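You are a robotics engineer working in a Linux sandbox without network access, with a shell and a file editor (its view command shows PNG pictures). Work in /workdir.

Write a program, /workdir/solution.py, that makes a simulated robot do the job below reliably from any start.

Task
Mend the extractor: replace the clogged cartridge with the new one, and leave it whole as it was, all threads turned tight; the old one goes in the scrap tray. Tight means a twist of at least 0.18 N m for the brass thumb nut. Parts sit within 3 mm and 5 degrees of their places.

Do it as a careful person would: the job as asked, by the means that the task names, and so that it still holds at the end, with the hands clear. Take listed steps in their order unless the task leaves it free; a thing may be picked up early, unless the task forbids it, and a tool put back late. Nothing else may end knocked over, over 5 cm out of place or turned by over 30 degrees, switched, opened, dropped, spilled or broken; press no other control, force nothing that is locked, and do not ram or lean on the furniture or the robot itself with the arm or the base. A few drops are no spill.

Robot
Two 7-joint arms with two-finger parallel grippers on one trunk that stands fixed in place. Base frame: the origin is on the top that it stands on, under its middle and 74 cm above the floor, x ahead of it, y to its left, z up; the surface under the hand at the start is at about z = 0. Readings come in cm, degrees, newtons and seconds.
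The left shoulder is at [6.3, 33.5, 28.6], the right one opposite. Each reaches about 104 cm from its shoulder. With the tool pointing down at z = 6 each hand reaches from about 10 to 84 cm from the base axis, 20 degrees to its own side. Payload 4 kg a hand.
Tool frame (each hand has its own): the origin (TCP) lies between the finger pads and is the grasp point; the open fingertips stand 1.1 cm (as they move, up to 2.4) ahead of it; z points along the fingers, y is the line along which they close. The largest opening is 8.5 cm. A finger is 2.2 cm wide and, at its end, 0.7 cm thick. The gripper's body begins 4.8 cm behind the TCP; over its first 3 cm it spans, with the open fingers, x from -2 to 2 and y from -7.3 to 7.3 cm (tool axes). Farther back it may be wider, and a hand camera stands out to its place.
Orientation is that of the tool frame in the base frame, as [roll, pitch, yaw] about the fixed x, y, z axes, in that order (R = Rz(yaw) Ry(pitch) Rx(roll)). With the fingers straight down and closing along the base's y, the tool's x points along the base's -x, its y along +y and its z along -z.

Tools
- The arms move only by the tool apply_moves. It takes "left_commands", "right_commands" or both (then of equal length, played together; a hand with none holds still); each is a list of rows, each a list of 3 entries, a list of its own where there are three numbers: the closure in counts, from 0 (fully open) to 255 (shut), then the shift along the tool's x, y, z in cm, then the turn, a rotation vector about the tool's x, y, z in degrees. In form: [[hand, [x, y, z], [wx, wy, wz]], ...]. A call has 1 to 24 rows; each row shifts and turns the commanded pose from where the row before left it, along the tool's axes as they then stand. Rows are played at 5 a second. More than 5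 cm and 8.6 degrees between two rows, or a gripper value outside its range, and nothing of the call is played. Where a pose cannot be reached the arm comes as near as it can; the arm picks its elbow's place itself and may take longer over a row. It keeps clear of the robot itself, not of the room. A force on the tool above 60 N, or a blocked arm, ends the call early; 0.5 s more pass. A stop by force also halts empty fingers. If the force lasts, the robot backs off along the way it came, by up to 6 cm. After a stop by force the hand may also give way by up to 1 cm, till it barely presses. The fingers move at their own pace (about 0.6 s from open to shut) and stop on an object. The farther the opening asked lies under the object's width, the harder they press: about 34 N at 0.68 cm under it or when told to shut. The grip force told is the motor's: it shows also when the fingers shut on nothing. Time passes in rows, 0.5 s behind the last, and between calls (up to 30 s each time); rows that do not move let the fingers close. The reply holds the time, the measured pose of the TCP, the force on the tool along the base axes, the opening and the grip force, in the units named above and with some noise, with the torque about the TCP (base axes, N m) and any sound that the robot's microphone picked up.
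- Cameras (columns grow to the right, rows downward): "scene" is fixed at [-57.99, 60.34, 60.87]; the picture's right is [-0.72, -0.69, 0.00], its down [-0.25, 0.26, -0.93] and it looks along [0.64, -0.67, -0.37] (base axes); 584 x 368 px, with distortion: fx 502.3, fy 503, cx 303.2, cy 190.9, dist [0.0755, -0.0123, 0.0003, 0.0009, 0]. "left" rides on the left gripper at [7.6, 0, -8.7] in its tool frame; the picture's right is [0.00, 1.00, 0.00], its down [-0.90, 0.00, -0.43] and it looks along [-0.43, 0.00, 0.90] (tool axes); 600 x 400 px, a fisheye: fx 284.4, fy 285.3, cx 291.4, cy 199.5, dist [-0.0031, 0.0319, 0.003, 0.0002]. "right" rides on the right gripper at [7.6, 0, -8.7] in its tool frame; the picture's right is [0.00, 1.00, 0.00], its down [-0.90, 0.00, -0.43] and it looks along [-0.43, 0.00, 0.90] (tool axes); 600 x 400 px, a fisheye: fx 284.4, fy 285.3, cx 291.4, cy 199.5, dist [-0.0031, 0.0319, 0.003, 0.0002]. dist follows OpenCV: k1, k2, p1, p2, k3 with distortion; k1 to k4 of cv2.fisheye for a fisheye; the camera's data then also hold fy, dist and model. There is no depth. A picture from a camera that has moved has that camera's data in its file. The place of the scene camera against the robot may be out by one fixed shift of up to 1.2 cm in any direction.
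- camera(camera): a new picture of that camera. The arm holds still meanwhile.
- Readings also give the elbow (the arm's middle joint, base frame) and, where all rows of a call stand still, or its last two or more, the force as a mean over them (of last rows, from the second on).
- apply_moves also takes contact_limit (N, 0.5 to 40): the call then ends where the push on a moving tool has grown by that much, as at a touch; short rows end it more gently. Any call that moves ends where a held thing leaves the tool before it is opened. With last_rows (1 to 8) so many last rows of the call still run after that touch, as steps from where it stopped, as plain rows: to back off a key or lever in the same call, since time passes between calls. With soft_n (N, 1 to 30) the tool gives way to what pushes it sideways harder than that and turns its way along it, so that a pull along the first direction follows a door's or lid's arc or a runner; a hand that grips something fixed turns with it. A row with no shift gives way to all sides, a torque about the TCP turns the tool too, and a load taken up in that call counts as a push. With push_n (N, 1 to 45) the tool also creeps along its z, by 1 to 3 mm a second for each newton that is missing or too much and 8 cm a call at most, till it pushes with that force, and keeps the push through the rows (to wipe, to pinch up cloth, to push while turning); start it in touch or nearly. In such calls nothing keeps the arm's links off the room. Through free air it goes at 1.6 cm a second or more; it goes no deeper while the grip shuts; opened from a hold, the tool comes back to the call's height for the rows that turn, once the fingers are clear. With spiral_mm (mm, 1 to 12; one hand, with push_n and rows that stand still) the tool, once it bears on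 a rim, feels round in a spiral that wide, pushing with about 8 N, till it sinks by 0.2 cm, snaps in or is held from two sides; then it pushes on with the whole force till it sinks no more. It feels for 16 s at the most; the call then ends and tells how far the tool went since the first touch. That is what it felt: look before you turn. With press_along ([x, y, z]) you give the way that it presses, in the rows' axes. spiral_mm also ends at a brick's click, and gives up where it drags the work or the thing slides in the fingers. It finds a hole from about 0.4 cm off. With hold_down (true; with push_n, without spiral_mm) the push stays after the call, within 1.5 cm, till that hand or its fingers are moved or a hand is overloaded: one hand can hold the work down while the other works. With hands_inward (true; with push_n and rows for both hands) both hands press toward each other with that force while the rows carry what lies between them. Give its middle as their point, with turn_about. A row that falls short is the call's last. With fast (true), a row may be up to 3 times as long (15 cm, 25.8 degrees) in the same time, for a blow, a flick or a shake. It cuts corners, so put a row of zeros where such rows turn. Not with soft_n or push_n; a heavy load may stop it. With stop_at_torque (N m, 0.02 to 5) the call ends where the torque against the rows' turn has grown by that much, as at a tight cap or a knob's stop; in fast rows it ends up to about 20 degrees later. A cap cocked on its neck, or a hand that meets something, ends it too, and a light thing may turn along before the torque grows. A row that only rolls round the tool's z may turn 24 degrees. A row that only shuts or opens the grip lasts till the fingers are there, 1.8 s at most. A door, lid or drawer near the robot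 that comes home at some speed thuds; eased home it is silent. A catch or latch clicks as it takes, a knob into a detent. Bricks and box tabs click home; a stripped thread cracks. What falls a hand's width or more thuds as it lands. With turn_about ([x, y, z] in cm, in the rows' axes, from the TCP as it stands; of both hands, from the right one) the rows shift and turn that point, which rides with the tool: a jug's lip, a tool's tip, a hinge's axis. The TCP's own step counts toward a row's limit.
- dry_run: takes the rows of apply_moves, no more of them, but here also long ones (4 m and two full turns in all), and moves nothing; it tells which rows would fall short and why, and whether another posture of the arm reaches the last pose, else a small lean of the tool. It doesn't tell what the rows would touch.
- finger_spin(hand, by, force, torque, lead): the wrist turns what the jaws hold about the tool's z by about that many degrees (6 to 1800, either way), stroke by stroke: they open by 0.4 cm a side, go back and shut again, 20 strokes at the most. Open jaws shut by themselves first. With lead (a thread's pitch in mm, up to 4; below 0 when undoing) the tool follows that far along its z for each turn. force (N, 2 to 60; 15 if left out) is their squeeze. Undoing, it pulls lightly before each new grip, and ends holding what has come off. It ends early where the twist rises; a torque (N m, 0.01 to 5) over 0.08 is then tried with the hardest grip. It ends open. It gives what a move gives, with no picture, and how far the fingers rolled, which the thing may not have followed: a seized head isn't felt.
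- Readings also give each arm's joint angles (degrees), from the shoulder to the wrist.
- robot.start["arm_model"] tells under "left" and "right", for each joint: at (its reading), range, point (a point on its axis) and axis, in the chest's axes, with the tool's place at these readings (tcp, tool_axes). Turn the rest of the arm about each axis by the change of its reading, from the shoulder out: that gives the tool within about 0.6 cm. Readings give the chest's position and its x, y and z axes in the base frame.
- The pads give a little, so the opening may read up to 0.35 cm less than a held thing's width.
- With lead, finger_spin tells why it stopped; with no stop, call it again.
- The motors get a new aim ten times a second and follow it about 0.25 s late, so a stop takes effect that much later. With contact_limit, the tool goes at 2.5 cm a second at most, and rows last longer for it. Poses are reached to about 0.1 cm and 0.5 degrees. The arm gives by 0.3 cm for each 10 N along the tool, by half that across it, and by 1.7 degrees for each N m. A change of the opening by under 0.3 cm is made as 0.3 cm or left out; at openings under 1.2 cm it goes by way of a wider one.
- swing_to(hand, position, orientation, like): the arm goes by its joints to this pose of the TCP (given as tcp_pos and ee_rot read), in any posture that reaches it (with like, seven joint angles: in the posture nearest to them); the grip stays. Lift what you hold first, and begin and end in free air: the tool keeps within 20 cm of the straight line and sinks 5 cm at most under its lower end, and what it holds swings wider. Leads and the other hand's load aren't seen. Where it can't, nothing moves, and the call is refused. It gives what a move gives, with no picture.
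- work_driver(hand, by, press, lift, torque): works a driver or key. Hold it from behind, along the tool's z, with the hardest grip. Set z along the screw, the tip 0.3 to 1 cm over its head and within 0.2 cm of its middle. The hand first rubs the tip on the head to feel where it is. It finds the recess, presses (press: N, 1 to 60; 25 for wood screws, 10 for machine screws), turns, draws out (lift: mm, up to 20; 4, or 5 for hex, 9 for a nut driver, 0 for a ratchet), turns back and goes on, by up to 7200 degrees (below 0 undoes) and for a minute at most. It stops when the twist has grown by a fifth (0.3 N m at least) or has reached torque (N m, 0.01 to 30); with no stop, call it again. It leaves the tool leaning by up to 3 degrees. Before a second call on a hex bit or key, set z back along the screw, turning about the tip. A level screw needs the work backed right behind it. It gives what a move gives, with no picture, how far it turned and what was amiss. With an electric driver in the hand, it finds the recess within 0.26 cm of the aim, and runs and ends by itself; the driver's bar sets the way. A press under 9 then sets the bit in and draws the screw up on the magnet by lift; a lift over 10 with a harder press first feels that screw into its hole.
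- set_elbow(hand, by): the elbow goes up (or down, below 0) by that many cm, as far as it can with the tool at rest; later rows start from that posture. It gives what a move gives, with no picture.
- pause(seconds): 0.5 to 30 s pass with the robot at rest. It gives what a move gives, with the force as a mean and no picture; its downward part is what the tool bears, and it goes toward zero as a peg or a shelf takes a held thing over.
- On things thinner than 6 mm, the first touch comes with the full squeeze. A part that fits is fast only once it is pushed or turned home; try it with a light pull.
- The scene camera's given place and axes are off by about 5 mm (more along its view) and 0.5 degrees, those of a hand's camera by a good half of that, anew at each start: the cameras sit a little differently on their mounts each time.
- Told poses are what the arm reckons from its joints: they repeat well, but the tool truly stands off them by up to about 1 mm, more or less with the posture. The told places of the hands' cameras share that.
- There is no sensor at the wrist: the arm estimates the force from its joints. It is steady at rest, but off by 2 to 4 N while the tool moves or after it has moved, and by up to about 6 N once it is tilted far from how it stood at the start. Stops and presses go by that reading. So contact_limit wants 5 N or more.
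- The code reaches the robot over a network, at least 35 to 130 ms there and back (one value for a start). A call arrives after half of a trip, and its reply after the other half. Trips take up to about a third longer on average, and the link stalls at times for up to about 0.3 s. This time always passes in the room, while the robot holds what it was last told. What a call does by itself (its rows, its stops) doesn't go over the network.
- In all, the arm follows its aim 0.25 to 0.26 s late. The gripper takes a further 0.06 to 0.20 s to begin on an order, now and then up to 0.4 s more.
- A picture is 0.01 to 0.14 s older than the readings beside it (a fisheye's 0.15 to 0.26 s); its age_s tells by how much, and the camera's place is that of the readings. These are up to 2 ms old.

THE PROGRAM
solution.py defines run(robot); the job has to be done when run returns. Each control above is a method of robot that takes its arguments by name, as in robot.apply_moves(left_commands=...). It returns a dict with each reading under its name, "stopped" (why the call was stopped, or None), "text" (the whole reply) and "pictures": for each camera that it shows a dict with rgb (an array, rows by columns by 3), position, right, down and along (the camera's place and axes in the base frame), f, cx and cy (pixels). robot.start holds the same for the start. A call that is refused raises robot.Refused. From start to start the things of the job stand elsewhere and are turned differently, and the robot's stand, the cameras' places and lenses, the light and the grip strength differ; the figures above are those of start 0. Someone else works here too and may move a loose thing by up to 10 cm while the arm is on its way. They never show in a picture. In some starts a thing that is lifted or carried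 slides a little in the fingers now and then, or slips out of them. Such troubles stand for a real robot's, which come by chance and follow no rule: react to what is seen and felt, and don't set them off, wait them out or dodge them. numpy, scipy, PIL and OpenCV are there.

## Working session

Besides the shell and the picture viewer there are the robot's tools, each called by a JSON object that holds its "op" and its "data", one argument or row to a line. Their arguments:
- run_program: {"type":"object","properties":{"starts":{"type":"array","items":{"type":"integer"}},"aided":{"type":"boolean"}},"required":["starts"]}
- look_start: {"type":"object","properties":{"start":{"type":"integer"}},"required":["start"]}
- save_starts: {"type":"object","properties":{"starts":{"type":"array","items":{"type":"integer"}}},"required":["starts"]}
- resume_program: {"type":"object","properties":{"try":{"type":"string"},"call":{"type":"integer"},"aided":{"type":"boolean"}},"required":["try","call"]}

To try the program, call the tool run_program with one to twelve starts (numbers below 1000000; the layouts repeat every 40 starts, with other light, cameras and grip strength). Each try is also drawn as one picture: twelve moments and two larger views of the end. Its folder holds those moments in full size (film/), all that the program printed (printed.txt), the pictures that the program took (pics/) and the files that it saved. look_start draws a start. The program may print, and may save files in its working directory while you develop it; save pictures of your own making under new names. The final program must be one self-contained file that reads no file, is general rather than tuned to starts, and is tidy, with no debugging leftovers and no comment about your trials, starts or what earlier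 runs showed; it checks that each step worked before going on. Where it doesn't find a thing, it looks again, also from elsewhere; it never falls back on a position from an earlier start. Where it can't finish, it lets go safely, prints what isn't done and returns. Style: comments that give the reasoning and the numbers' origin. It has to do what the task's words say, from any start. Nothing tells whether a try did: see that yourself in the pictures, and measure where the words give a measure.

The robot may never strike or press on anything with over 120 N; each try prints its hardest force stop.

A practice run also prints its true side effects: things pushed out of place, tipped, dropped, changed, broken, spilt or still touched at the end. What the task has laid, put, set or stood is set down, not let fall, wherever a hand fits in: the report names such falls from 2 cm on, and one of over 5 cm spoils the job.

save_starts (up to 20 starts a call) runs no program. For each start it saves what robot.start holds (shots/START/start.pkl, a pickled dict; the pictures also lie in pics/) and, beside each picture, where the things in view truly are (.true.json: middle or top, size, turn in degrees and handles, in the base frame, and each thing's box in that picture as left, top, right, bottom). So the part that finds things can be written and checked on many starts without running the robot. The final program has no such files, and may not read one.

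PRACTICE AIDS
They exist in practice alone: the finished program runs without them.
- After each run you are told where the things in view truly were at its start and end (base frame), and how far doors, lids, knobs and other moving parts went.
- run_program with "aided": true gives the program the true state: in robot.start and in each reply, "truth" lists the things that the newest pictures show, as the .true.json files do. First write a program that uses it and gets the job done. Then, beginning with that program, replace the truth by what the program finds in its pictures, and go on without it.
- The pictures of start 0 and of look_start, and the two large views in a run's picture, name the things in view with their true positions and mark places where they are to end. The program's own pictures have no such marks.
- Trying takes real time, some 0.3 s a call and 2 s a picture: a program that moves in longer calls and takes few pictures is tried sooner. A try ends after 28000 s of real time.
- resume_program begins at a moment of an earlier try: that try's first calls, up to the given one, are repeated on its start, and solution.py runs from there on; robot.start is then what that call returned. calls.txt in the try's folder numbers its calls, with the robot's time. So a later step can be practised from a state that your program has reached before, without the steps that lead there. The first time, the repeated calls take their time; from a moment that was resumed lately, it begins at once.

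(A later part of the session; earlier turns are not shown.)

```bash
cd /workdir && cat dev/src/c_*.py
```

```text
# ------------------------------------------------------------------------------ vision

def colour_maps(rgb):
    """How much each pixel looks like each of COLOURS (0 to 1), and the table's own colour.

    Light and colour cast vary, so a pixel is judged against the table, the commonest
    brown of the picture, by the logarithms of red/green, blue/green and brightness.
    On that scale grey lies at (-0.26, 0.38), green at (-0.75, -0.05), blue at (-0.6, 0.9),
    red at (0.8, 0.3), brass at (-0.05, -0.5) and the clogged bed at (-0.14, 0.12).
    """
    smooth = cv2.GaussianBlur(rgb, (0, 0), 0.7) + 6     # + 6 calms the grain of dark pixels
    logs = np.log(np.dstack([smooth[..., 0] / smooth[..., 1], smooth[..., 2] / smooth[..., 1],
                             smooth.mean(2)]))
    red, blue, light = logs.reshape(-1, 3).T
    counts, reds, blues = np.histogram2d(red[light > 4], blue[light > 4],
                                         [np.arange(0.14, 0.46, 0.02), np.arange(-0.66, -0.24, 0.02)])
    i, j = np.unravel_index(ndimage.gaussian_filter(counts, 1).argmax(), counts.shape)
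    on_table = (abs(red - reds[i]) < 0.06) & (abs(blue - blues[j]) < 0.09) & (light > 4)
    if not on_table.any():
        on_table = light >= np.median(light)
    logs -= np.median(logs.reshape(-1, 3)[on_table], axis=0)
    red, blue, light = np.moveaxis(logs, 2, 0)
    grey = ramp(blue, 0.15, 0.28) * ramp(blue, 0.65, 0.52) * ramp(abs(red + 0.27), 0.22, 0.1)
    # Brass that mirrors a lamp turns pale, but stays yellower than white.
    gleam = ramp(light, 0.4, 0.55) * ramp(red + blue, 0.07, 0)
    brass = np.maximum(ramp(red + blue, -0.12, -0.28) * ramp(red, -0.48, -0.38), gleam)
    brass[rgb.min(2) > 225] = 0.5       # in full glare there is no telling
    wide_red, wide_blue, wide_light = np.moveaxis(cv2.GaussianBlur(logs, (0, 0), 1.5), 2, 0)
    speckle = cv2.medianBlur(abs(light - wide_light), 5)
    maps = {
        'table': (ramp(abs(blue + 1.4 * red), 0.22, 0.12) * ramp(red, -0.15, -0.09)
                  * ramp(red, 0.28, 0.18) * ramp(light, 0.6, 0.45)),
        'black': grey * ramp(light, 0.1, -0.1),
        'white': grey * ramp(light, -0.2, 0.05),
        'green': ramp(red, -0.36, -0.52) * ramp(blue, 0.45, 0.3),
        'blue': ramp(blue, 0.52, 0.7),
        'red': ramp(red, 0.3, 0.5),
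        'brass': brass,
        'olive': (ramp(abs(wide_red + 0.145), 0.085, 0.05) * ramp(abs(wide_blue - 0.1), 0.2, 0.12)
                  * ramp(cv2.GaussianBlur(speckle, (0, 0), 2), 0.008, 0.016))}
    return np.array([maps[name] for name in COLOURS]), np.median(rgb.reshape(-1, 3)[on_table], axis=0)


class View:
    """One picture of a hand's fisheye camera."""

    def __init__(self, picture, hand):
        self.hand = hand
        self.told = np.eye(4)
        self.told[:3] = np.array([picture[key] for key in ('right', 'down', 'along', 'position')]).T
        self.focal = np.array([picture['f'], picture['fy']])
        self.centre = np.array([picture['cx'], picture['cy']])
        self.distortion = np.r_[np.asarray(picture['dist'])[::-1], 1]
        self.rgb = np.asarray(picture['rgb'], np.float32)
        self.clear = self._clear_pixels(hand.opening)
        maps, self.table = colour_maps(self.rgb)
        self.votes = (2 * maps - 1) * self.clear    # from -1 to 1; hidden pixels abstain

    def _clear_pixels(self, opening):
        """The pixels inside the lens's circle that the gripper doesn't cover."""
        rows, columns = self.rgb.shape[:2]
        clear = np.zeros((rows, columns), np.uint8)
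        cv2.circle(clear, tuple(int(c) for c in self.centre), int(1.08 * self.focal[0]), 1, -1)
        # The fingers swing on arcs: as they open, their tips draw back from 2.4 to 1.1.
        gap, tip = opening / 2, 2.4 - 1.3 * (opening / 8.5) ** 2.5
        pad = [(x, y, z) for x in (-1.1, 1.0) for y in (gap, gap + 0.9)
               for z in (tip, tip - 3.9)]
        link = [(x, y, z) for x in (-1.5, 1.2) for y, z in (
            (gap + 0.2, tip - 3.9), (gap + 2.2, tip - 4.3), (6.6, -7.4), (0.3, -8.0))]
        body = mirrored((2.2, 4.0, -6.3), (3.8, 4.0, -9.0))
        from_tool = np.array([[0, 1, 0], [-0.903, 0, -0.43], [-0.43, 0, 0.903]])
        for points, side in itertools.product((pad, link, body), (1, -1)):
            pixels = self._pixels((np.multiply(points, (1, side, 1)) - (7.6, 0, -8.7)) @ from_tool.T)
            cv2.fillConvexPoly(clear, cv2.convexHull(pixels.astype(np.int32)), 0)
        clear[[0, -1]] = clear[:, [0, -1]] = 0
        return cv2.erode(clear, np.ones((5, 5), np.uint8)).astype(np.float32)

    def _pixels(self, points):
        radial = np.hypot(points[..., 0], points[..., 1]) + 1e-9
        angle = np.arctan2(radial, points[..., 2])
        bent = angle * np.polyval(self.distortion, angle * angle)
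        return points[..., :2] * (bent / radial)[..., None] * self.focal + self.centre

    @property
    def camera(self):
        return self.told @ self.hand.mount

    def project(self, points, camera=None):
        camera = self.camera if camera is None else camera
        return self._pixels((points - camera[:3, 3]) @ camera[:3, :3])

    def lookup(self, points):
        """The rows and columns of the pixels that show the points."""
        pixels = np.clip(self.project(points) + 0.5, 0, np.array(self.clear.shape[::-1]) - 1)
        return pixels[..., 1].astype(int), pixels[..., 0].astype(int)

    def contrast(self, name):
        """A picture in which things of that colour are brighter than what is round them."""
        red, green, blue = np.moveaxis(self.rgb, 2, 0)
        light = self.rgb.mean(2)
        if name == 'brass':
            return np.maximum(green * self.table[2] / self.table[1] - blue, 0.5 * green - 0.75 * self.table[1])
        return {'black': -red, 'light': light, 'white': blue, 'green': green - (red + blue) / 2,
                'blue': blue - red, 'red': red - green, 'brown': 120 * np.log((red + 6) / (green + 6))}[name]

    def hidden(self, points, things):
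        """Which points lie behind one of the things, given as (shape, pose). A point well
        inside a thing lies in its hollow and shows unless the rim is in the way."""
        eye = self.camera[:3, 3]
        behind = np.zeros(len(points), bool)
        for shape, where in things:
            for x, y, radius, bottom, top in shape.solids:
                count = 1 + int(np.ceil((top - bottom) / 1.2))
                axis = placed(where, np.linspace((x, y, bottom), (x, y, top), count))
                inside = ((np.linalg.norm((points - axis[0])[:, :2], axis=1) < radius - 0.9)
                          & (points[:, 2] > axis[0, 2] - 0.3))
                for middle in axis:
                    share = (middle[2] - points[:, 2]) / (eye[2] - points[:, 2])
                    miss = np.linalg.norm(points + share[:, None] * (eye - points) - middle, axis=1)
                    behind |= ((middle[2] > points[:, 2] + 0.6)
                               & np.where(inside, miss > radius - 1.4, miss < radius + 0.25))
        return behind

    def silhouette(self, points):
        """A mask of the pixels that the convex hull of the points covers."""
        corners = cv2.convexHull((16 * self.project(points)).astype(np.int32))
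        return cv2.fillConvexPoly(np.zeros(self.clear.shape, np.uint8), corners, 1, shift=4) > 0


def match(shape, views, poses):
    """How well the shape's colours fit at each pose, from -1 to 1. Only the two best
    views count, since something may stand in the way of the others."""
    scores = []
    for batch in np.array_split(poses, 1 + len(poses) // 4000):
        points = placed(batch, shape.points)
        each = [view.votes[(shape.colours,) + view.lookup(points)] @ shape.weights for view in views]
        scores.append(np.sort(each, axis=0)[-2:].mean(0))
    return np.concatenate(scores)


def climb(shape, views, start, spread, frame=None):
    """The pose round `start` whose colours match best, and its match (cross-entropy search).

    spread: how far to look in each of the six directions of nudges(), about `frame`.
    """
    frame = start if frame is None else frame
    rest = np.linalg.inv(frame) @ start
    spread = np.asarray(spread, float)
    random = np.random.default_rng(0)
    mean, steps = np.zeros(6), random.normal(size=(600, 6)) * spread
    for _ in range(9):
        # A slight pull toward the start settles what the colours leave open.
        doubt = 0.003 * ((steps / (spread + 1e-9)) ** 2).sum(1)
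        scores = match(shape, views, frame @ nudges(steps) @ rest) - doubt
        best = steps[np.argsort(scores)[-30:]]
        mean = best.mean(0)
        steps = mean + random.normal(size=(300, 30)) @ (best - mean) * 1.3 / np.sqrt(30)
    found = frame @ nudges(mean) @ rest
    return found, match(shape, views, found[None])[0]


def sweep(shape, views, low, high, z=0.0, count=5):
    """Search a rectangle of the table for the shape lying level at height z.

    Returns up to `count` different finds as (pose, match), the best first.
    """
    step = np.clip(shape.radius / 6, 0.5, 1.5)
    yaws = np.arange(0, shape.period or 1, 15 if shape.period > 90 else 22.5)
    places = np.mgrid[low[0]:high[0]:step, low[1]:high[1]:step].reshape(2, -1).T
    steps = np.zeros((len(places), len(yaws), 6))
    steps[..., :2], steps[..., 2], steps[..., 5] = places[:, None], z, yaws
    poses = nudges(steps.reshape(-1, 6))
    scores = match(shape, views, poses)
    finds = []
    while len(finds) < count and scores.max() > -1:
        start = poses[scores.argmax()]
        scores[np.linalg.norm(poses[:, :2, 3] - start[:2, 3], axis=1) < shape.radius * 0.7] = -1
        finds.append(climb(shape, views, start, (step, step, 0, 0, 0, 8 if shape.period else 0)))
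    return sorted(finds, key=lambda find: -find[1])


def find_edges(shape, view, where, reach, things):
    """Look for the shape's outlines up to `reach` pixels from where they should be.

    Returns the outline points that are in sight (in the shape's frame), the pixel found
    for each, the outline's normal there, and whether an edge was found at all.
    """
    eye = placed(np.linalg.inv(where), view.camera[None, :3, 3])[0]
    offsets = np.arange(-reach - 1, reach + 1.01, 0.25)
    found = []
    for wall in shape.walls:
        # Where the camera sees the face of a wall, its colour ends at the foot, else at the top.
        facing = ((eye - wall.points) * wall.normals).sum(1) > 0
        local = wall.points + np.outer(np.where(facing, wall.low, wall.high), (0, 0, 1))
        points = placed(where, local)
        pixels = view.project(points)
        along = view.project(placed(where, local + 0.01 * np.cross(wall.normals, (0, 0, 1)))) - pixels
        along /= np.linalg.norm(along, axis=1, keepdims=True)
        across = along[:, ::-1] * (1, -1)
        outward = view.project(placed(where, local + 0.01 * wall.normals)) - pixels
        across *= np.sign((across * outward).sum(1))[:, None]
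        lines = pixels[:, None] + offsets[:, None] * across[:, None]

        def read(image, shift=0):
            spots = (lines + shift * along[:, None]).astype(np.float32)
            return cv2.remap(image, spots[..., 0], spots[..., 1], cv2.INTER_LINEAR)

        image = view.contrast(wall.contrast)
        profile = np.mean([read(image, shift) for shift in (-1, 0, 1)], axis=0)
        fall = -ndimage.gaussian_filter1d(profile, 3, axis=1, order=1, mode='nearest') * 4
        peak = (fall * np.exp(-0.5 * (offsets / (1.2 * reach)) ** 2))[:, 4:-4].argmax(1) + 4
        index = np.arange(len(peak))
        for _ in range(3):      # from the weighted maximum up to the true one
            peak = np.clip(peak + np.sign(fall[index, peak + 1] - fall[index, peak - 1]).astype(int)
                           * (np.maximum(fall[index, peak + 1], fall[index, peak - 1]) > fall[index, peak]),
                           1, len(offsets) - 2)
        before, top, after = (fall[index, peak + k] for k in (-1, 0, 1))
        shift = offsets[peak] + 0.125 * np.clip((after - before) / (2 * top - before - after + 1e-6), -1, 1)
        in_sight = (read(view.clear).min(1) > 0.5) & ~view.hidden(points, things)
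        # Grain makes slopes of about 1 grey level a pixel.
        found.append([values[in_sight] for values in (
            local, pixels + shift[:, None] * across, across, (top > 2.0) & (abs(shift) < reach))])
    return [np.concatenate(values) for values in zip(*found)]


def fit(shape, views, start, spread, frame=None, things=(), wide=False, calibrate=False):
    """Fit the shape's outlines to the edges in the views.

    spread: how far the pose may be from `start`, as in climb(); 0 keeps a direction fixed.
    things: what may hide a part of the outlines.
    wide:   begin with edges up to 12 pixels away instead of 6.
    With calibrate, the way the camera sits on its mount is fitted too and kept.
    Returns the pose and the share of the outline in sight that lies on an edge.
    """
    frame = start if frame is None else frame
    rest = np.linalg.inv(frame) @ start
    hand = views[0].hand
    # The told place of a hand's camera is off by about 0.3 cm and 0.3 degrees.
    spread = np.r_[spread, np.full(6, 0.3 if calibrate else 0)]
    free = np.flatnonzero(spread)
    state = np.zeros(12)

    def misses(state, edges):
        where = frame @ nudges(state[:6]) @ rest
        return np.concatenate([
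            ((view.project(placed(where, local), view.told @ nudges(state[6:]) if calibrate else None)
              - pixels) * across).sum(1) for view, (local, pixels, across, _) in zip(views, edges)])

    for reach in ((12, 8) if wide else ()) + (6, 4, 3, 3):
        edges = [find_edges(shape, view, frame @ nudges(state[:6]) @ rest, reach, things) for view in views]
        seen = np.concatenate([edge[3] for edge in edges])
        if seen.sum() < 8:
            return start, 0.0
        for _ in range(3):
            miss = misses(state, edges)
            slopes = np.array([(misses(state + 1e-3 * np.eye(12)[k], edges) - miss) / 1e-3 for k in free]).T
            # Robust weights. Neighbouring points err alike, so each counts as good to 1 pixel only.
            weights = seen / (1 + (miss / (0.33 * reach)) ** 2) ** 2
            prior = spread[free] ** -2.0
            state[free] -= np.linalg.solve(slopes.T * weights @ slopes + np.diag(prior),
                                           slopes.T @ (weights * miss) + prior * state[free])
        if calibrate:
            hand.mount = nudges(state[6:])
    return frame @ nudges(state[:6]) @ rest, np.mean(seen & (abs(misses(state, edges)) < 1.5))


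def track(shape, views, start, spread, frame=None, things=()):
    """As fit(), for a thing that is probably still at `start` but may have shifted a little."""
    best = fit(shape, views, start, spread, frame, things)
    if best[1] < 0.85:
        rough, _ = climb(shape, views, start, np.multiply(spread, 1.5), frame)
        best = max([best] + [fit(shape, views, rough, spread, frame, things, wide) for wide in (False, True)],
                   key=lambda result: result[1])
    return best


def fit_nut(views, head, floor):
    """The pose of a fallen nut whose head is roughly at the given point.

    It may stand on its collar or its head or, facing any way, lie on its rim or on the
    edges of both collar and head. Its silhouette is laid over the brass in the views, and
    its bore over the dark spot in it. The collar mostly hides behind the head, so only on
    a floor of known height (else None) is it certain which way up the nut is.
    """
    darkness = [1 - cv2.GaussianBlur(red, (0, 0), 2) / (cv2.medianBlur(red.astype(np.uint8), 21) + 6.0)
                for red in (view.rgb[..., 0] for view in views)]

    def uncovered(where):
        foot, middle, top = placed(where, np.outer((0, NUT.hold, 1.5), (0, 0, 1)))
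        bore = foot if foot[2] > top[2] else top
        # Far away it would cover nothing at all, so it is kept near the given point.
        total = 1000 * max(np.linalg.norm(middle - head) - 1.5, 0)
        for view, dark in zip(views, darkness):
            head_mask, collar_mask = (view.silhouette(placed(where, piece)) for piece in NUT_PIECES)
            total -= view.votes[COLOURS.index('brass')][head_mask | collar_mask].sum()
            # A nut covers some 1200 pixels; the bore is given about a fifth of that weight.
            total -= 500 * ndimage.map_coordinates(dark, view.project(bore)[::-1, None], order=1)[0]
        return total

    finds = []
    for yaw, lean, height in [(0, 0, 1.0), (0, 180, 0.5)] + [
            (yaw, lean, 1.25) for yaw in range(0, 360, 45) for lean in (41, 90)]:
        def lying(state):
            place = np.r_[state[:2], state[2] if floor is None else floor + height]
            return pose(place, state[3], lean) @ pose((0, 0, -NUT.hold))

        simplex = np.r_[head, yaw] + np.vstack([np.zeros(4), np.diag([0.4, 0.4, 0.4, 20])])
        result = optimize.minimize(lambda state: uncovered(lying(state)), simplex[0], method='Nelder-Mead',
                                   options={'initial_simplex': simplex, 'maxfev': 200})
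        finds.append((result.fun, lying(result.x)))
    return min(finds, key=lambda find: find[0])[1]
```

```bash
cd /workdir && cat dev/src/d_*.py dev/src/e_*.py
```

```text
# ------------------------------------------------------------------------------- hands

UPPER_ARM, FOREARM, WRIST_TO_TCP = 42.1, 31.4, 30.95    # from the arm's model
# The elbow's range keeps the wrist 24.3 to 73.5 from the shoulder; 1 is left as a margin.
NEAREST_WRIST, FARTHEST_WRIST = 25.6, 72.4
HOLD_AHEAD = 1.8        # things are held this far past the TCP, 0.6 short of the fingertips
TOUCH = 7.0             # the least force to go by: in motion its estimate is off by up to 4 N
TRANSIT_HEIGHT = 35.0   # well over the tallest thing on the table, the leaflet (26.5)

# Closures in counts; the opening is 8.5 * (1 - closure / 255).
READY = 130             # 4.2: wide of a knob, yet the fingers fit into a dish
OFF_NUT = 150           # 3.5: just clear of a nut
FIRMLY = 200            # 1.8: about 28 N on a nut, round which the pads slip at 0.5 N m
SHUT = 255
THINNEST = 1.0          # nothing that is held opens the fingers less: a nut is 1.5 high

# Points on the underside of a half-open hand: fingertips, knuckles, body, wrist and camera.
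HAND_HULL = np.vstack([
    mirrored((1.1, 1.2, -2.3), (1.1, 2.8, -2.3), (1.1, 2.9, -0.8), (1.2, 3.1, 0.7),
             (1.4, 3.9, 1.8), (1.6, 2.6, 2.8), (1.6, 5.0, 2.8), (1.8, 5.8, 3.8),
             (2.0, 6.6, 4.8), (2.0, 4.4, 4.8), (2.0, 2.2, 4.8), (2.0, 0, 4.8)),
    *(ring(4.6, z) for z in (10.0, 17.0, 24.0, 31.0)),
    [(x, y, 6.5) for x in (4.5, 7.0, 9.8) for y in (-2, 0, 2)]])


class Hand:
    """One arm with its gripper and camera."""

    def __init__(self, robot, name):
        self.robot, self.name = robot, name
        self.readings = robot.start
        self.outward = 1 if name == 'left' else -1
        first_joint = robot.start['arm_model'][name]['point'][0]
        self.shoulder = np.add(robot.start['chest position'], (first_joint[0], first_joint[1], 0))
        # The robot keeps the hand this far from the axes of its mast and its arms' columns.
        self.posts = [((0, 0), 4.5), (self.shoulder[:2], 6.2), (self.shoulder[:2] * (1, -1), 6.2)]
        self.failures = []          # (pose, weight) where something went wrong
        self.closure = 0
        self.aim = self.frame       # where the last path was meant to end
        self.mount = np.eye(4)      # the camera's true pose in its told one
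        self.calibrated = False
        self.load = None            # the part in the fingers
        self.grasp = np.eye(4)      # and its pose in the hand's frame

    def reading(self, name):
        return self.readings[f'{self.name}_{name}']

    @property
    def opening(self):
        return self.reading('gripper_width')

    @property
    def frame(self):
        roll, pitch, yaw = self.reading('ee_rot')
        return pose(self.reading('tcp_pos'), yaw, pitch, roll - 180)

    @property
    def bears(self):
        """Whether the hand presses on something: a free one reads up to 10 N."""
        return np.linalg.norm(self.reading('ft_force')) > 12

    def mishap(self, text, where):
        """The Mishap for a pose that didn't work out; others are preferred to it from now on."""
        self.failures.append((where, 30))
        return Mishap(f'the {self.name} {text}')

    def call(self, tool, **arguments):
        """Use one of the robot's tools; returns why it stopped, if it did."""
        try:
            self.readings = getattr(self.robot, tool)(**arguments)
        except self.robot.Refused as refusal:
            raise Mishap(f'a call was refused: {refusal}') from None
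        stopped = self.readings['stopped']
        part = self.load
        if part and (self.opening < THINNEST or 'left the tool' in (stopped or '')):
            part.pose, part.sure = self.frame @ self.grasp, False
            self.load = None
            raise Mishap(f'the {part.name} slipped out of the fingers')
        return stopped

    def play(self, rows, **options):
        """Play rows of (shift, turn) in the hand's frame, until one is stopped."""
        to_tool = np.array([1, -1, -1])
        commands = [[self.closure, (to_tool * row[:3]).tolist(), (to_tool * row[3:]).tolist()]
                    for row in np.asarray(rows, float)]
        for batch in np.array_split(np.arange(len(commands)), np.ceil(len(commands) / 24)):
            stopped = self.call('apply_moves', **{f'{self.name}_commands': [commands[k] for k in batch]},
                                **options)
            if stopped:
                return stopped
        return None

    def grip(self, closure):
        self.closure = closure
        self.play(np.zeros((1, 6)))

    def release(self):
        self.load = None
        self.grip(READY)

    def look(self):
        # A picture is up to 0.26 s old and the arm lags as much, so let it come to rest.
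        self.play(np.zeros((1, 6)))
        return View(self.robot.camera(camera=self.name)['pictures'][self.name], self)

    # Reach

    def bearing(self, place):
        """The direction from the shoulder. At this yaw the last joint is mid-range."""
        return np.degrees(np.arctan2(place[..., 1] - self.shoulder[1], place[..., 0] - self.shoulder[0]))

    def span(self, frames):
        """From the shoulder to the wrist."""
        return frames[..., :3, 3] + WRIST_TO_TCP * frames[..., :3, 2] - self.shoulder

    def elbow(self, frames):
        """From the shoulder to the elbow, when that is as high as it can be."""
        span = self.span(frames)
        length = np.linalg.norm(span, axis=-1)
        cosine = (UPPER_ARM ** 2 + length ** 2 - FOREARM ** 2) / (2 * UPPER_ARM * length)
        slope = np.arcsin(span[..., 2] / length) + np.arccos(np.clip(cosine, -1, 1))
        heading = np.arctan2(span[..., 1], span[..., 0])
        return UPPER_ARM * np.stack([np.cos(heading) * np.cos(slope), np.sin(heading) * np.cos(slope),
                                     np.sin(slope)], axis=-1)

    def leeway(self, hull):
        """How much nearer a hull could come to the robot's own upright parts."""
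        return np.min([np.linalg.norm(hull[..., :2] - place, axis=-1).min(-1) - radius
                       for place, radius in self.posts], axis=0)

    def strain(self, frames):
        """How awkward a pose, or each of a stack, is: 0 if easy, infinite if out of reach."""
        span = self.span(frames)
        length = np.linalg.norm(span, axis=-1)
        beyond = np.maximum(NEAREST_WRIST - length, length - FARTHEST_WRIST)
        # The wrist's bend toward the shoulder. It ends at 117, and past 0 the wrist flips over.
        forearm, fingers = (span - self.elbow(frames)) / FOREARM, -frames[..., :3, 2]
        across = np.cross((0, 0, 1), span)
        inward = np.cross(across, forearm) / np.linalg.norm(across, axis=-1, keepdims=True)
        bend = np.degrees(np.arctan2((fingers * inward).sum(-1), (fingers * forearm).sum(-1)))
        yaw, lean, side = angles(frames)
        twist = abs(wrap(yaw - self.bearing(frames[..., :3, 3])))
        leeway = self.leeway(placed(frames, HAND_HULL))
        strain = (4 * np.maximum(beyond + 1.2, 0) + 0.5 * np.hypot(lean, side) + (twist / 60) ** 2
                  + 0.7 * np.maximum(10 - bend, 0) + 4 * np.maximum(2.5 - leeway, 0))
        for where, weight in self.failures:
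            distance = np.linalg.norm(placed(frames, HAND_HULL[-3:]) - placed(where, HAND_HULL[-3:]), axis=-1)
            strain = strain + weight * np.exp(-(distance.max(-1) / 5) ** 2)
        possible = (beyond < 0) & (twist < 125) & (bend > 4) & (bend < 114) & (leeway > 0)
        return strain + np.where(possible, 0, np.inf)

    def within_reach(self, point):
        """The path point, shifted toward or away from the shoulder as far as it has to be."""
        span = self.span(pose(point[:3], *point[3:]))
        radius = np.hypot(*span[:2])
        limits = [np.sqrt(max(limit ** 2 - span[2] ** 2, 0)) for limit in (NEAREST_WRIST, FARTHEST_WRIST)]
        return point + np.r_[span[:2] * (np.clip(radius, *limits) / radius - 1), 0, 0, 0, 0]

    def raise_elbow(self):
        """Turning the hand makes the elbow wander sideways and down, toward things."""
        if self.reading('elbow')[2] < self.shoulder[2] + self.elbow(self.frame)[2] - 2.5:
            self.call('set_elbow', hand=self.name, by=30)

    # Motion. A path is an array of points (x, y, z, yaw, lean, side).

    def course(self, target, spacing=np.inf, bulge=0.0, here=None):
        """A path from here to the target, bowed sideways by `bulge`. The yaw is counted
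        from the bearing, so the last joint never has to pass the end of its range."""
        here = self.frame if here is None else here
        start, end = np.r_[here[:3, 3], angles(here)], np.r_[target[:3, 3], angles(target)]
        last_joint = -self.outward * self.reading('joint angles')[6]
        start[3] = last_joint + wrap(start[3] - self.bearing(start) - last_joint)
        end[3] = wrap(end[3] - self.bearing(end))
        way = end - start
        share = np.linspace(0, 1, 2 + int((np.hypot(*way[:2]) + abs(bulge)) / spacing))
        path = start + np.outer(share, way)
        path[:, :2] += np.outer(4 * share * (1 - share) * bulge, (-way[1], way[0])) / max(np.hypot(*way[:2]), 1)
        path[:, 3] += np.unwrap(self.bearing(path), period=360)
        return path

    def trace(self, path, step, **options):
        """Go along a path by rows of at most `step` and 8 degrees; returns why it stopped."""
        rows = []
        for start, end in zip(path, path[1:]):
            way = end - start
            count = 1 + int(max(np.linalg.norm(way[:3]) / step, np.abs(way[3:]).sum() / 8.3))
            frames = [pose(point[:3], *point[3:]) for point in np.linspace(start, end, count + 1)]
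            rows += [step_between(before, after) for before, after in zip(frames, frames[1:])]
        stopped = self.play(rows, **options)
        self.aim = self.frame if stopped else frames[-1]
        return stopped

    def follow(self, path, step, **options):
        """As trace(), but an arm that is held up unexpectedly goes back the way it came."""
        stopped = self.trace(path, step, **options)
        # A pose that isn't reached is no stop to the robot, so compare.
        miss = np.linalg.inv(self.frame) @ self.aim
        if (options or not stopped) and np.linalg.norm(miss[:3, 3]) < 1.2 and np.abs(angles(miss)).max() < 6:
            return stopped
        # Rows count from the commanded pose, which runs ahead of a hand that bears on something.
        here = self.course(self.frame, here=self.aim if self.bears else None)[0]
        here[3] = path[0][3] + wrap(here[3] - path[0][3])
        passed = np.linalg.norm((path - here)[:, :3], axis=1).argmin()
        self.trace(np.vstack([here, path[:max(passed, 1)][::-1]]), 1.5)
        raise self.mishap(f'arm was held up: {stopped or "it fell short of a pose"}',
                          pose(path[-1][:3], *path[-1][3:]))

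    def move(self, target, step=2.0, **options):
        return self.follow(self.course(target), step, **options)

    def shift(self, height, step=2.0, **options):
        """Go straight up or down."""
        return self.move(lifted(self.frame, height), step, **options)

    def rise_to(self, height, step=2.0):
        if height > self.frame[2, 3] + 0.3:
            self.shift(height - self.frame[2, 3], step)

    def feel_way_to(self, target, spacing=np.inf):
        """Go slowly to the target, and no farther if anything is in the way."""
        start = self.frame
        if self.follow(self.course(target, spacing), 0.5, contact_limit=15):
            way = (start - self.frame)[:3, 3]
            self.move(pose(way / max(np.linalg.norm(way), 1)) @ self.frame)     # out of touch again
            raise self.mishap('hand met something on its way', target)

    def settle(self, target, tolerance=0.035):
        """Go to the target exactly. The joints stick by up to 0.1, which the readings show."""
        marks = mirrored((0, STUD_X / 2, -3.0))
        for attempt in range(6):
            self.move(target if not attempt else self.frame @ nudges(0.6 * step_between(self.frame, target)))
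            if self.bears:
                raise self.mishap('hand bears on something', target)
            if np.abs(placed(self.frame, marks) - placed(target, marks))[:, :2].max() < tolerance:
                break

    def lower(self, depth, step=0.15):
        """Go down until something is touched; returns the depth that is left.
        Short rows keep the overshoot of the 0.25 s lag near 0.1."""
        goal = self.frame[2, 3] - depth
        self.shift(-depth, step, contact_limit=TOUCH)
        return self.frame[2, 3] - goal

    def is_held_fast(self):
        """Pull lightly, with the 10 N that bend the arm by 0.35, and see if the hand rises."""
        before = self.frame
        up = np.r_[before[2, :3] * 0.35, 0, 0, 0]
        self.play([up, np.zeros(6)])
        fast = self.frame[2, 3] - before[2, 3] < 0.18
        if fast:
            self.play([-up])
        return fast

    def start_thread(self, depth):
        """Turn the load clockwise on the spot, pushing on by `depth` (0.3 for each 10 N)."""
        here, axis = self.course(self.frame)[0], (self.frame @ self.grasp)[:3, 3]
        path = np.array([np.r_[placed(pose(axis, turn), here[None, :3] - axis)[0], here[3:] + (turn, 0, 0)]
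                         for turn in (0, 0, -8, -16, -24, -32, -40, -40)])
        path[1:-1, 2] -= depth
        self.follow(path, 2)

    def feel_for_hole(self):
        """Spiral under a light push until the held part drops in."""
        self.play(np.zeros((5, 6)), push_n=8, spiral_mm=4,
                  press_along=(self.frame[2, :3] * (-1, 1, 1)).tolist())


# ------------------------------------------------------------------------------- table

class Thing:
    """Something that the job is about, where it was last seen."""

    def __init__(self, name, shape, seat=None):
        self.name, self.shape = name, shape
        self.seat = seat        # its place in the extractor's frame, for a part
        self.pose = None
        self.sure = True        # False once it has fallen, until it is clear how it lies
        self.tight = False      # for a nut: felt to be tight and seen to be all the way down


def distance_from(things, points):
    """Roughly how far each point is from the nearest of the things; below 0 inside one."""
    distance = np.full(points.shape[:-1], np.inf)
    for shape, where in things:
        local = placed(np.linalg.inv(where), points)
        for x, y, radius, bottom, top in shape.solids:
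            beside = np.hypot(local[..., 0] - x, local[..., 1] - y) - radius
            beyond = np.maximum(local[..., 2] - top, bottom - local[..., 2])
            distance = np.minimum(distance, np.maximum(beside, beyond))
    return distance


class Table:
    """A map of the table: where it is bare, and how high the things on it are."""

    CELL = 0.5
    LOW, HIGH = np.array([-10.0, -100.0]), np.array([90.0, 100.0])

    def __init__(self, views, things, hands):
        self.cells = np.moveaxis(np.mgrid[self.LOW[0]:self.HIGH[0]:self.CELL,
                                          self.LOW[1]:self.HIGH[1]:self.CELL], 0, 2)
        points = np.dstack([self.cells, np.zeros(self.cells.shape[:2])])
        bare = np.zeros(self.cells.shape[:2], bool)
        for view in views:
            pixels = view.lookup(points)
            seen = view.votes[COLOURS.index('table')][pixels] > 0
            # Brown streaks in pictures and paintings are narrower than 3.5.
            bare |= ndimage.binary_opening(ndimage.median_filter(seen, 3), np.ones((7, 7)))
        # The job's own things are low and are entered where they stand at the time.
        bare |= self.heights(things, 1.5) > 0
        # Specks of paint and shadows leave holes far smaller than anything that stands there.
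        bare = ~ndimage.binary_opening(~bare, np.ones((5, 5)))
        # The robot's mast and the feet of its arms. Behind them the floor looks like the table.
        feet = np.min([self.distance_to(place) for place in [(1, 0)] + [hand.shoulder[:2] for hand in hands]], axis=0)
        self.bare = bare & (feet > 5.5) & (self.cells[..., 0] > -3)
        self.clearance = self.room(self.bare)
        # How far the table reaches to the left (1) and the right (-1). What lies beyond
        # may look like it in places, so the shorter rows of cells are gone by.
        rows = self.bare[self.bare.sum(1) * self.CELL > 30]
        self.ends = {side: np.percentile((rows * self.cells[0, :, 1] * side).max(1), 25) for side in (1, -1)}
        # All else may be tall. The leaflet has sheer sides and leans away from the robot,
        # rising by 2.75 for each cm. Widened by 3, that shape takes in a paint jar too.
        standing = ~bare & (feet > 10) & (self.cells[..., 0] > 0)
        heights = np.clip(2.75 * self.CELL * np.cumsum(standing, axis=0) * standing, 6 * ~self.bare, 28)
        self.tall = cv2.dilate(heights, cv2.getStructuringElement(cv2.MORPH_ELLIPSE, (13, 13)))

    def room(self, free):
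        """For each cell, the distance to the nearest one that isn't free."""
        return ndimage.distance_transform_edt(free) * self.CELL

    def distance_to(self, place):
        return np.linalg.norm(self.cells - place, axis=2)

    def at(self, layer, points):
        index = ((points[..., :2] - self.LOW) / self.CELL + 0.5).astype(int)
        index = np.clip(index, 0, np.array(layer.shape) - 1)
        return layer[index[..., 0], index[..., 1]]

    def headroom(self, layer, frames):
        """How far a hand in each of the poses stays above a layer of heights."""
        points = placed(frames, HAND_HULL)
        return (points[..., 2] - self.at(layer, points)).min(-1)

    def heights(self, things, margin):
        """The heights of the things, given as (shape, pose), widened by the margin."""
        layer = np.zeros(self.cells.shape[:2])
        for shape, where in things:
            for x, y, radius, bottom, top in shape.solids:
                foot, head = placed(where, np.array([[x, y, bottom], [x, y, top]]))
                height = max(foot[2], head[2]) + radius * np.sin(np.radians(tilt(where)))
                inside = self.distance_to((foot + head)[:2] / 2) < radius + margin
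                layer[inside] = np.maximum(layer[inside], height)
        return layer
```

```bash
cd /workdir && sed -n 1,420p dev/src/f_job.py
```

```text
# --------------------------------------------------------------------------------- job

ASIDE, IN_TRAY, IN_PLACE = 'on the table', 'in the scrap tray', 'in its place'
CARRY_HEIGHT = 3.8      # just over the tray and the loose parts, so that a slip is a short fall
LOOK_HEIGHT = 14.0      # from here a dish shows whole above the fingertips
CLOSE_HEIGHT = 10.0     # for a look at a nut
APPROACH = 5.0          # the last look before a grip is taken from this far back
STROKE = 45             # a nut is turned from this far on one side of the bearing to the other
TIGHT = 0.18            # the twist asked for
TWIST_DOUBT = 0.08      # how far one measurement of it may be out
REST_RADIUS = 26.0      # from the shoulder to an idle hand: about the least that is comfortable
# The hand's greatest leans. Beyond the first its camera would touch the table; the second
# is a right angle from there.
LEAN_OUT, LEAN_BACK = 38, -52


def hand_frame(point, yaw, lean, back=HOLD_AHEAD):
    """The hand's pose that aims at a point from `back` away."""
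    return pose(point, yaw, lean) @ pose((0, 0, back))


def resting(hand, swing):
    """The pose of an idle hand, high up and `swing` degrees out from straight ahead."""
    above_shoulder = pose(np.r_[hand.shoulder[:2], TRANSIT_HEIGHT], swing * hand.outward)
    return above_shoulder @ pose((REST_RADIUS, 0, 0))


def hold_point(shape, where):
    return placed(where, np.array([[0, 0, shape.hold]]))[0]


def holding(shape, where, yaw, lean):
    """The hand's pose on a part. The fingertips are 2.2 wide, so a corner of them dips when
    the hand leans; it takes hold so much higher that this corner stays 0.2 off the floor."""
    point = hold_point(shape, where)
    floor = placed(where, shape.hull)[:, 2].min() if shape is NUT else point[2] - 0.95
    dip = 0.6 * np.cos(np.radians(lean)) + 1.1 * abs(np.sin(np.radians(lean)))
    point[2] = max(point[2], floor + 0.2 + dip)
    return hand_frame(point, yaw, lean)


def entry_height(shape):
    """Where a part's foot first meets the extractor on its way in."""
    return STUD_TOP if shape in (NUT, GRILLE) else HOUSING_TOP


def restings(shape, grasp):
    """The ways to lay a load down, as (the hand's lean, the load's angle from upright).

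    A nut that was found on its rim or its head is turned over by right angles. Let go
    within 20 degrees of one of these attitudes, it settles into it. One that had to be
    taken by its faces or askew can only be moved to a better place.
    """
    if shape is NUT and abs(grasp[1, 2]) > 0.2:
        return [(0, 90)]
    axis = np.degrees(np.arctan2(grasp[0, 2], grasp[2, 2]))
    return [(np.clip(angle - axis, LEAN_BACK, LEAN_OUT), angle)
            for angle in (range(-180, 181, 90) if shape is NUT else [0])
            if shape is not NUT or LEAN_BACK - 20 < angle - axis < LEAN_OUT + 20]


class Job:
    def __init__(self, robot):
        self.hands = [Hand(robot, 'left'), Hand(robot, 'right')]
        self.hand = None        # the one at work; the other keeps out of its way
        self.table = None
        self.blocked = []       # (shape, pose) where a part found no table to rest on
        self.extractor = Thing('extractor', OPEN_EXTRACTOR)
        self.tray = Thing('scrap tray', TRAY)
        self.new = Thing('new cartridge', NEW_CARTRIDGE, pose((0, 0, PLATE_TOP)))
        self.old = Thing('old cartridge', OLD_CARTRIDGE, pose((0, 0, PLATE_TOP)))
        self.prefilter = Thing('prefilter', PREFILTER, pose((0, 0, 3.4)))
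        self.grille = Thing('grille', GRILLE, pose((0, 0, HOUSING_TOP)))
        self.nuts = [Thing(name, NUT, pose((x, 0, 6.2)))
                     for name, x in (('first nut', STUD_X), ('second nut', -STUD_X))]
        self.loose = [self.tray, self.new, self.old, self.prefilter, self.grille] + self.nuts

    def steps(self):
        """The whole job, as (what is done, how)."""
        def bring(part, goal):
            return f'put the {part.name} {goal}', lambda: self.bring(part, goal)

        return ([('find the things', self.survey)]
                + [bring(part, ASIDE) for part in self.nuts + [self.grille, self.prefilter]]
                + [bring(self.old, IN_TRAY)]
                + [bring(part, IN_PLACE) for part in [self.new, self.prefilter, self.grille] + self.nuts]
                + [('see that the old cartridge is still in the tray', lambda: self.bring(self.old, IN_TRAY))])

    # What stands where

    def seat(self, part):
        return self.extractor.pose @ part.seat

    def things(self, but=None):
        """(shape, pose) of all that stands on the table."""
        return [(thing.shape, thing.pose) for thing in [self.extractor] + self.loose
                if thing is not but and all(thing is not hand.load for hand in self.hands)]

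    def is_mounted(self, part):
        """Whether the part is in the housing or on its stud, if not yet all the way down."""
        seat = self.seat(part)
        return part.sure and apart(part.pose, seat) < 0.5 and -0.4 < part.pose[2, 3] - seat[2, 3] < 1.0

    def pitfalls(self, part):
        """A map of where the part had better not be carried. A nut that slipped out over
        the tray or a dish would lie where the fingers hardly fit."""
        hollow = [(thing.shape, thing.pose) for thing in (self.tray, self.new, self.old, self.prefilter)
                  if part in self.nuts and apart(thing.pose, self.extractor.pose) > 3]
        return self.table.heights(hollow, 3) > 0

    def goal_pose(self, part, goal):
        return lifted(self.tray.pose, TRAY_FLOOR) if goal == IN_TRAY else self.seat(part)

    def has_arrived(self, part, goal):
        if goal == IN_PLACE and part.shape is NUT:
            return part.tight
        if goal == ASIDE:
            return part.sure and part.pose[2, 3] < 0.3 and tilt(part.pose) < 4
        offset = np.linalg.inv(self.goal_pose(part, goal)) @ part.pose
        if tilt(offset) > 4 or abs(offset[2, 3]) > 0.3:
            return False
        if goal == IN_TRAY:
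            return np.abs(offset[:2, 3]).max() < 2.5    # the room that a dish has in the tray
        turned = part.shape.period and abs(wrap(2 * angles(offset)[0])) / 2
        return np.hypot(*offset[:2, 3]) < 0.3 and turned < 2

    # Getting about

    def survey(self):
        """Look over the table from high up, and from more places while something is missing."""
        for hand in self.hands:
            hand.rise_to(TRANSIT_HEIGHT - 2)
        # The hand that stands farther in goes to its own side first and so makes room.
        views = []
        for hand in sorted(self.hands, key=lambda hand: hand.outward * hand.frame[1, 3]):
            self.rest(hand)
            views.append(hand.look())
        wanted = {self.extractor: WHOLE_EXTRACTOR, self.new: NEW_CARTRIDGE, self.tray: TRAY}
        for places in ([(28, 10, 0), (46, 14, -20)], [(34, 44, -30), (22, 2, -40)], [(56, 30, 0), (40, 0, 60)]):
            for hand in self.hands:
                for x, y, yaw in places:
                    hand.move(pose((x, y * hand.outward, TRANSIT_HEIGHT), yaw * hand.outward), 4)
                    views.append(hand.look())
                self.rest(hand)
            for thing, shape in wanted.items():
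                where, score = sweep(shape, views, (0, -85), (70, 85))[0]
                thing.pose = where if score > 0.5 else None
            missing = [thing.name for thing in wanted if thing.pose is None]
            if not missing:
                break
        else:
            raise GiveUp('not found: ' + ', '.join(missing))
        for part in [self.old, self.prefilter, self.grille] + self.nuts:
            part.pose = self.seat(part)
        self.table = Table(views, [(thing.shape, thing.pose) for thing in wanted], self.hands)

    def rest(self, hand):
        """Take a hand up and to its own side."""
        path = hand.course(lifted(hand.frame, max(0, TRANSIT_HEIGHT - 2 - hand.frame[2, 3])))
        hand.follow(np.array([hand.within_reach(point) for point in path]), 4)
        hand.follow(hand.course(resting(hand, 0), 4), 4.5)
        hand.raise_elbow()

    def make_room(self, target):
        """Have the idle arm rest where the working hand and its wrist can come to the target."""
        idle = next(hand for hand in self.hands if hand is not self.hand)
        ways = placed(target, np.array([(0, 0, 0), (0, 0, WRIST_TO_TCP)]))[:, :2] - idle.shoulder[:2]
        # Two hands with their cameras need 24 between them, if the shoulder leaves as much.
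        needed = np.minimum(24, np.linalg.norm(ways, axis=1) - 2)

        def leaves_room(frame):
            tip = frame[:2, 3] - idle.shoulder[:2]
            nearest = np.outer(np.clip(ways @ tip / (tip @ tip), 0, 1), tip)
            return (np.linalg.norm(ways - nearest, axis=1) > needed).all()

        def is_safe(frame):     # a wall stands 10 beyond the table's end
            farthest = (placed(frame, HAND_HULL)[:, 1] * idle.outward).max()
            return farthest < self.table.ends[idle.outward] + 7 and idle.strain(frame) < 20

        if idle.frame[2, 3] < TRANSIT_HEIGHT - 1:
            self.rest(idle)
        if leaves_room(idle.frame):
            return
        frames = [resting(idle, swing) for swing in range(10, 91, 10)]
        frames = [resting(idle, 0), *itertools.takewhile(is_safe, frames)]
        frame = next(filter(leaves_room, frames), frames[-1])
        if apart(frame, idle.frame) > 1.5:
            idle.feel_way_to(frame, 4)

    def travel(self, target):
        """Take the working hand and its load to the target, low but clear of all things."""
        hand = self.hand
        self.make_room(target)
        ground = np.maximum(self.table.heights(self.things(), 1.5), self.table.tall)
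        hull, step = HAND_HULL, 3.5
        if hand.load:
            hull, step = np.vstack([hull, placed(hand.grasp, hand.load.shape.hull)]), 1.8
        ground, pitfalls = np.maximum(ground + 0.9, CARRY_HEIGHT), self.pitfalls(hand.load)
        routes = []
        for bulge in (0, 5, -5, 10, -10, 16, -16):
            path = np.array([hand.within_reach(point) for point in hand.course(target, step * 0.8, bulge)])
            points = np.array([placed(pose(point[:3] * (1, 1, 0), *point[3:]), hull) for point in path])
            needed = (self.table.at(ground, points) - points[..., 2]).max(1)
            needed = ndimage.maximum_filter1d(needed, 3)
            needed[[0, -1]] = np.maximum(needed[[0, -1]], path[[0, -1], 2])
            # Climb before an obstacle and sink after it, by at most 1 in 1.
            along = np.r_[0, np.cumsum(np.linalg.norm(np.diff(path[:, :2], axis=0), axis=1))]
            heights = (needed - abs(along - along[:, None])).max(1)
            cruise = heights if hand.load else np.maximum(heights, path[:, 2])
            cramped = np.maximum(12 - self.table.at(self.table.clearance, path), 0)
            grazing = np.maximum(2.5 - hand.leeway(points), 0)
            length = along[-1] * (1 + 3 * self.table.at(pitfalls, path).mean())
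            routes.append((length + 3 * heights.max() + 3 * cramped.max() + 20 * grazing.max(),
                           len(routes), np.c_[path[:, :2], cruise, path[:, 3:]]))
        path = np.array([hand.within_reach(point) for point in min(routes)[2]])
        if path[0, 2] > hand.frame[2, 3] + 0.3:
            hand.feel_way_to(lifted(hand.frame, path[0, 2] - hand.frame[2, 3]))
        path[0] = hand.course(target)[0]
        hand.follow(path, step * 1.3)
        hand.raise_elbow()
        hand.feel_way_to(target)

    def vantage(self, hand, point, twist=0, height=LOOK_HEIGHT):
        """The easiest pose from which the hand looks at a point, as (strain, pose)."""
        frames = hand_frame(point, hand.bearing(point) + twist, np.arange(-30, 37, 3), height)
        lifts = np.maximum(1 - self.table.headroom(np.maximum(self.table.tall, EXTRACTOR_TOP), frames), 0)
        frames[:, 2, 3] += lifts
        strains = hand.strain(frames) + lifts
        return strains.min(), frames[strains.argmin()]

    def look_at(self, point, twist=0, height=LOOK_HEIGHT):
        strain, frame = self.vantage(self.hand, point, twist, height)
        if np.isinf(strain):
            raise Mishap(f'the {self.hand.name} hand finds no place to look from')
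        self.travel(frame)
        return self.hand.look()

    def look_around(self, point, height, twists=(-60, 0, 60)):
        """Views of a point by whichever hand has it easier. Of three sides, one may be
        hidden or in glare and the other two still tell the depth."""
        def strains(hand):
            return np.array([self.vantage(hand, point, twist, height)[0] for twist in twists])

        hand = min(self.hands, key=lambda hand: np.minimum(strains(hand), 50).mean() + 5 * (hand is not self.hand))
        possible = [twist for twist, strain in zip(twists, strains(hand)) if strain < 50]
        if possible:
            self.work_with(hand)
        return [self.look_at(point, twist, height) for twist in possible]

    def work_with(self, hand):
        """Make this the working hand. The first time, it learns how its camera really sits,
        from the extractor's outlines seen from several sides and heights."""
        self.hand = hand
        if hand.closure != READY:
            hand.grip(READY)
        middle = self.extractor.pose[:3, 3] + (0, 0, HOUSING_TOP)
        if hand.calibrated or self.vantage(hand, middle)[0] > 15:
            return
        toward = pose(yaw=hand.bearing(middle))[:3, :3]
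        stations = [(middle + toward @ offset, twist, height) for offset, twist, height in (
            ((0, 0, 0), 0, 20), ((0, 3, 0), 55, 12), ((-3, 0, 0), 0, 10), ((0, -3, 0), -55, 12))]
        views = [self.look_at(*station) for station in stations if self.vantage(hand, *station)[0] < 20]
        shape = WHOLE_EXTRACTOR if self.is_mounted(self.grille) else OPEN_EXTRACTOR
        where, share = fit(shape, views, self.extractor.pose, (1, 1, 0, 0, 0, 3),
                           things=self.hiding(), wide=True, calibrate=True)
        if share < 0.5:
            raise Mishap("the extractor's outlines don't fit the pictures")
        hand.calibrated = True
        self.move_extractor(where)

    # Seeing

    def hiding(self, but=None):
        """(shape, pose) of all that can stand in the way of a view."""
        things = [(HOUSING, self.extractor.pose)] + self.things(but)[1:]
        hand = self.hand
        return things + ([(hand.load.shape, hand.frame @ hand.grasp)] if hand.load not in (None, but) else [])

    def move_extractor(self, where):
        change = where @ np.linalg.inv(self.extractor.pose)
        for part in self.loose[1:]:
            if self.is_mounted(part):
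                part.pose = change @ part.pose
        self.extractor.pose = where

    def sight_extractor(self, view):
        """The arm's reckoning is off by up to 0.1, differently in each posture, so take
        the extractor's place afresh from the posture in which it is to be worked on."""
        shape = WHOLE_EXTRACTOR if self.is_mounted(self.grille) else OPEN_EXTRACTOR
        where, share = fit(shape, [view], self.extractor.pose, (0.2, 0.2, 0, 0, 0, 0.4), things=self.hiding())
        if share > 0.5:
            self.move_extractor(where)

    def confirm(self, part, view):
        """If the part still lies as it was believed to, take its exact pose from the view."""
        turn = 4 if part.shape.period else 0
        where, share = track(part.shape, [view], part.pose, (0.5, 0.5, 0, 0, 0, turn), things=self.hiding(part))
        colours = match(part.shape, [view], where[None])[0]
        if share < (0.6 if colours > 0.3 else 0.85) or apart(where, part.pose) > 1.5:
            return False
        part.pose = where
        return True

    def search(self, part, views, middle, radius):
        """Find the part round a place, at any height and tilt; returns the likely poses, best first."""
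        if not views:
            return []
        rivals = [nut.pose for nut in self.nuts if part.shape is NUT and nut is not part]
        starts = [(score, where) for z in (0, 1.5, 3, 4.5, 6, 7.4)
                  for where, score in sweep(part.shape, views, middle[:2] - radius, middle[:2] + radius, z, 3)
                  if self.table.at(self.table.clearance, where[:3, 3]) > 0
                  and all(apart(where, rival) > 1.8 for rival in rivals)]
        size, slant = (0.3, 3) if part.shape is NUT else (1.0, 15)
        spread = np.array([size, size, size, slant, slant, 8 if part.shape.period else 0])
        finds = [climb(part.shape, views, climb(part.shape, views, where, spread)[0], spread / 3)
                 for _, where in sorted(starts, key=lambda start: -start[0])[:8]]
        poses = []
        for where, score in sorted(finds, key=lambda find: -find[1]):
            if score > 0.4 and all(apart(where, better) > 5 for better in poses):
                # Of the turns that look the same, it will have the one nearest to its last.
                alike = where @ pose(yaw=np.arange(0, 360, part.shape.period or 360))
                poses.append(alike[(alike[:, :3, 0] @ part.pose[:3, 0]).argmax()])
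        return poses

    def locate(self, part):
        """Look at the part. If it isn't where it was, search ever more widely."""
        if part.sure:
            for view in self.look_around(part.pose[:3, 3] + (0, 0, 2), LOOK_HEIGHT, [0]):
                if apart(part.pose, self.extractor.pose) < 12:
                    self.sight_extractor(view)
                if self.confirm(part, view):
                    return
        print(f'searching for the {part.name}')
        last = np.r_[part.pose[:2, 3], 3]
        farther = [place for place in last + np.vstack([ring(22, 0, 6), ring(48, 0, 8)])
                   if self.table.at(self.table.clearance, place) > 0]
        for place, height, radius in [(last, LOOK_HEIGHT, 14)] + [(place, 26, 28) for place in [last] + farther]:
            for rough in self.search(part, self.look_around(place, height), place, radius):
                middle = hold_point(part.shape, rough)
                views = self.look_around(middle, CLOSE_HEIGHT if part.shape is NUT else LOOK_HEIGHT)
                for part.pose in self.search(part, views, middle, 6):
                    return self.examine_nut(part, views) if part.shape is NUT else self.refine(part, views)
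        raise GiveUp(f'the {part.name} is not to be found')

    def refine(self, part, views):
        """Fit a part that may lie any way; one that lies level on the table is put exactly so."""
        turn = 4 if part.shape.period else 0
        things = self.hiding(part)
        part.pose, _ = fit(part.shape, views, part.pose, (0.6, 0.6, 0.6, 8, 8, turn), things=things, wide=True)
        if tilt(part.pose) < 2 and part.pose[2, 3] < 0.2:
            level = pose(part.pose[:3, 3] * (1, 1, 0), angles(part.pose)[0])
            part.pose, _ = fit(part.shape, views, level, (0.5, 0.5, 0, 0, 0, turn), things=things)
        part.sure = True

    def examine_nut(self, nut, views):
        """See how a fallen nut lies. It stays in doubt unless it is on its stud or plainly upright."""
        head = hold_point(NUT, nut.pose)
        views = [view for view in views if not view.hidden(head[None], self.hiding(nut))[0]] or views
        floor = None
        if head[2] < 2.5:
            x, y, _ = placed(np.linalg.inv(self.extractor.pose), head[None])[0]
            if abs(x) < 9.5 and -10 < y < 8.5:
                floor = PLATE_TOP
            elif distance_from(self.things(but=nut)[1:], head * (1, 1, 0) + (0, 0, 0.2)) > 0:
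                floor = 0
        nut.pose = fit_nut(views, head, floor)
        head, seat = hold_point(NUT, nut.pose), self.seat(nut)
        if np.linalg.norm(head[:2] - seat[:2, 3]) < 0.4 and head[2] > STUD_TOP - 0.6:
            nut.pose = pose(np.r_[seat[:2, 3], np.clip(head[2] - NUT.hold, seat[2, 3], THREAD_TOP)])
            nut.sure = True
        else:
            nut.sure = floor is not None and tilt(nut.pose) < 1

    def inspect_load(self):
        """See how the part sits in the fingers, for it may have slid; returns the view.
        The pads leave it free to shift between them and to swivel about their axis."""
        hand, part = self.hand, self.hand.load
        view = hand.look()
        if not part.sure:
            return view
        pivot = hand.frame @ pose((0, 0, -HOLD_AHEAD))
        turn = 3 if part.shape.period else 0
        # A nut is too small to show how far off it is or how it leans.
        spread = (0.25, 0.15, 0, 0, 0, 0) if part.shape is NUT else (0.4, 0.15, 0.4, 0.5, 6, turn)
        found, share = track(part.shape, [view], hand.frame @ hand.grasp, spread, pivot)
        grasp = np.linalg.inv(hand.frame) @ found
        # So a nut that seems off the middle may as well have slid toward the fingertips.
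        if share < 0.4 or part.shape is NUT and abs(hold_point(NUT, grasp)[0]) > 0.35:
            part.sure = False
            raise Mishap(f'the {part.name} sits askew in the fingers')
        hand.grasp = grasp
        return view

    # Choosing hands and poses

    def delivery(self, hand, shape, grasp, target):
        """The easiest pose of the hand that has its load at the target, as (strain, pose)."""
        plain = target @ np.linalg.inv(grasp)
        facing = hand.bearing(target[:3, 3]) - angles(plain)[0]
        turns = np.arange(0, 360, shape.period) if shape.period else [facing]
        frames = [target @ pose(yaw=turn) @ np.linalg.inv(grasp) for turn in turns]
        limit = LEAN_OUT + 2 if shape is NUT else 20    # more would foul the housing's rim
        strains = [max(hand.strain(frame), hand.strain(lifted(frame, 5))) if tilt(frame) < limit else np.inf
                   for frame in frames]
        # The grille fits either way round, but had better go back as it was.
        strains = np.add(strains, 30 * np.arange(len(frames)))
        return strains.min(), frames[strains.argmin()]

    def turning(self, hand, nut):
        """The lean at which the hand best turns a nut on its stud, as (strain, lean)."""
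        seat = self.seat(nut)
        yaws = hand.bearing(seat[:3, 3]) + np.array([-STROKE, 0, STROKE])
        return min((hand.strain(np.array([holding(NUT, seat, yaw, lean) for yaw in yaws])).max(), lean)
                   for lean in range(-18, LEAN_OUT + 1, 2))

    def grasp_frame(self, part, turn, lean):
        """The hand's pose on the part; `turn` is its yaw against the part's own direction."""
        axis = part.pose[:3, 2]
        if 6 < tilt(part.pose) < 174:   # the pads must stand parallel to its axis
            yaw = np.degrees(np.arctan2(axis[1], axis[0]))
```

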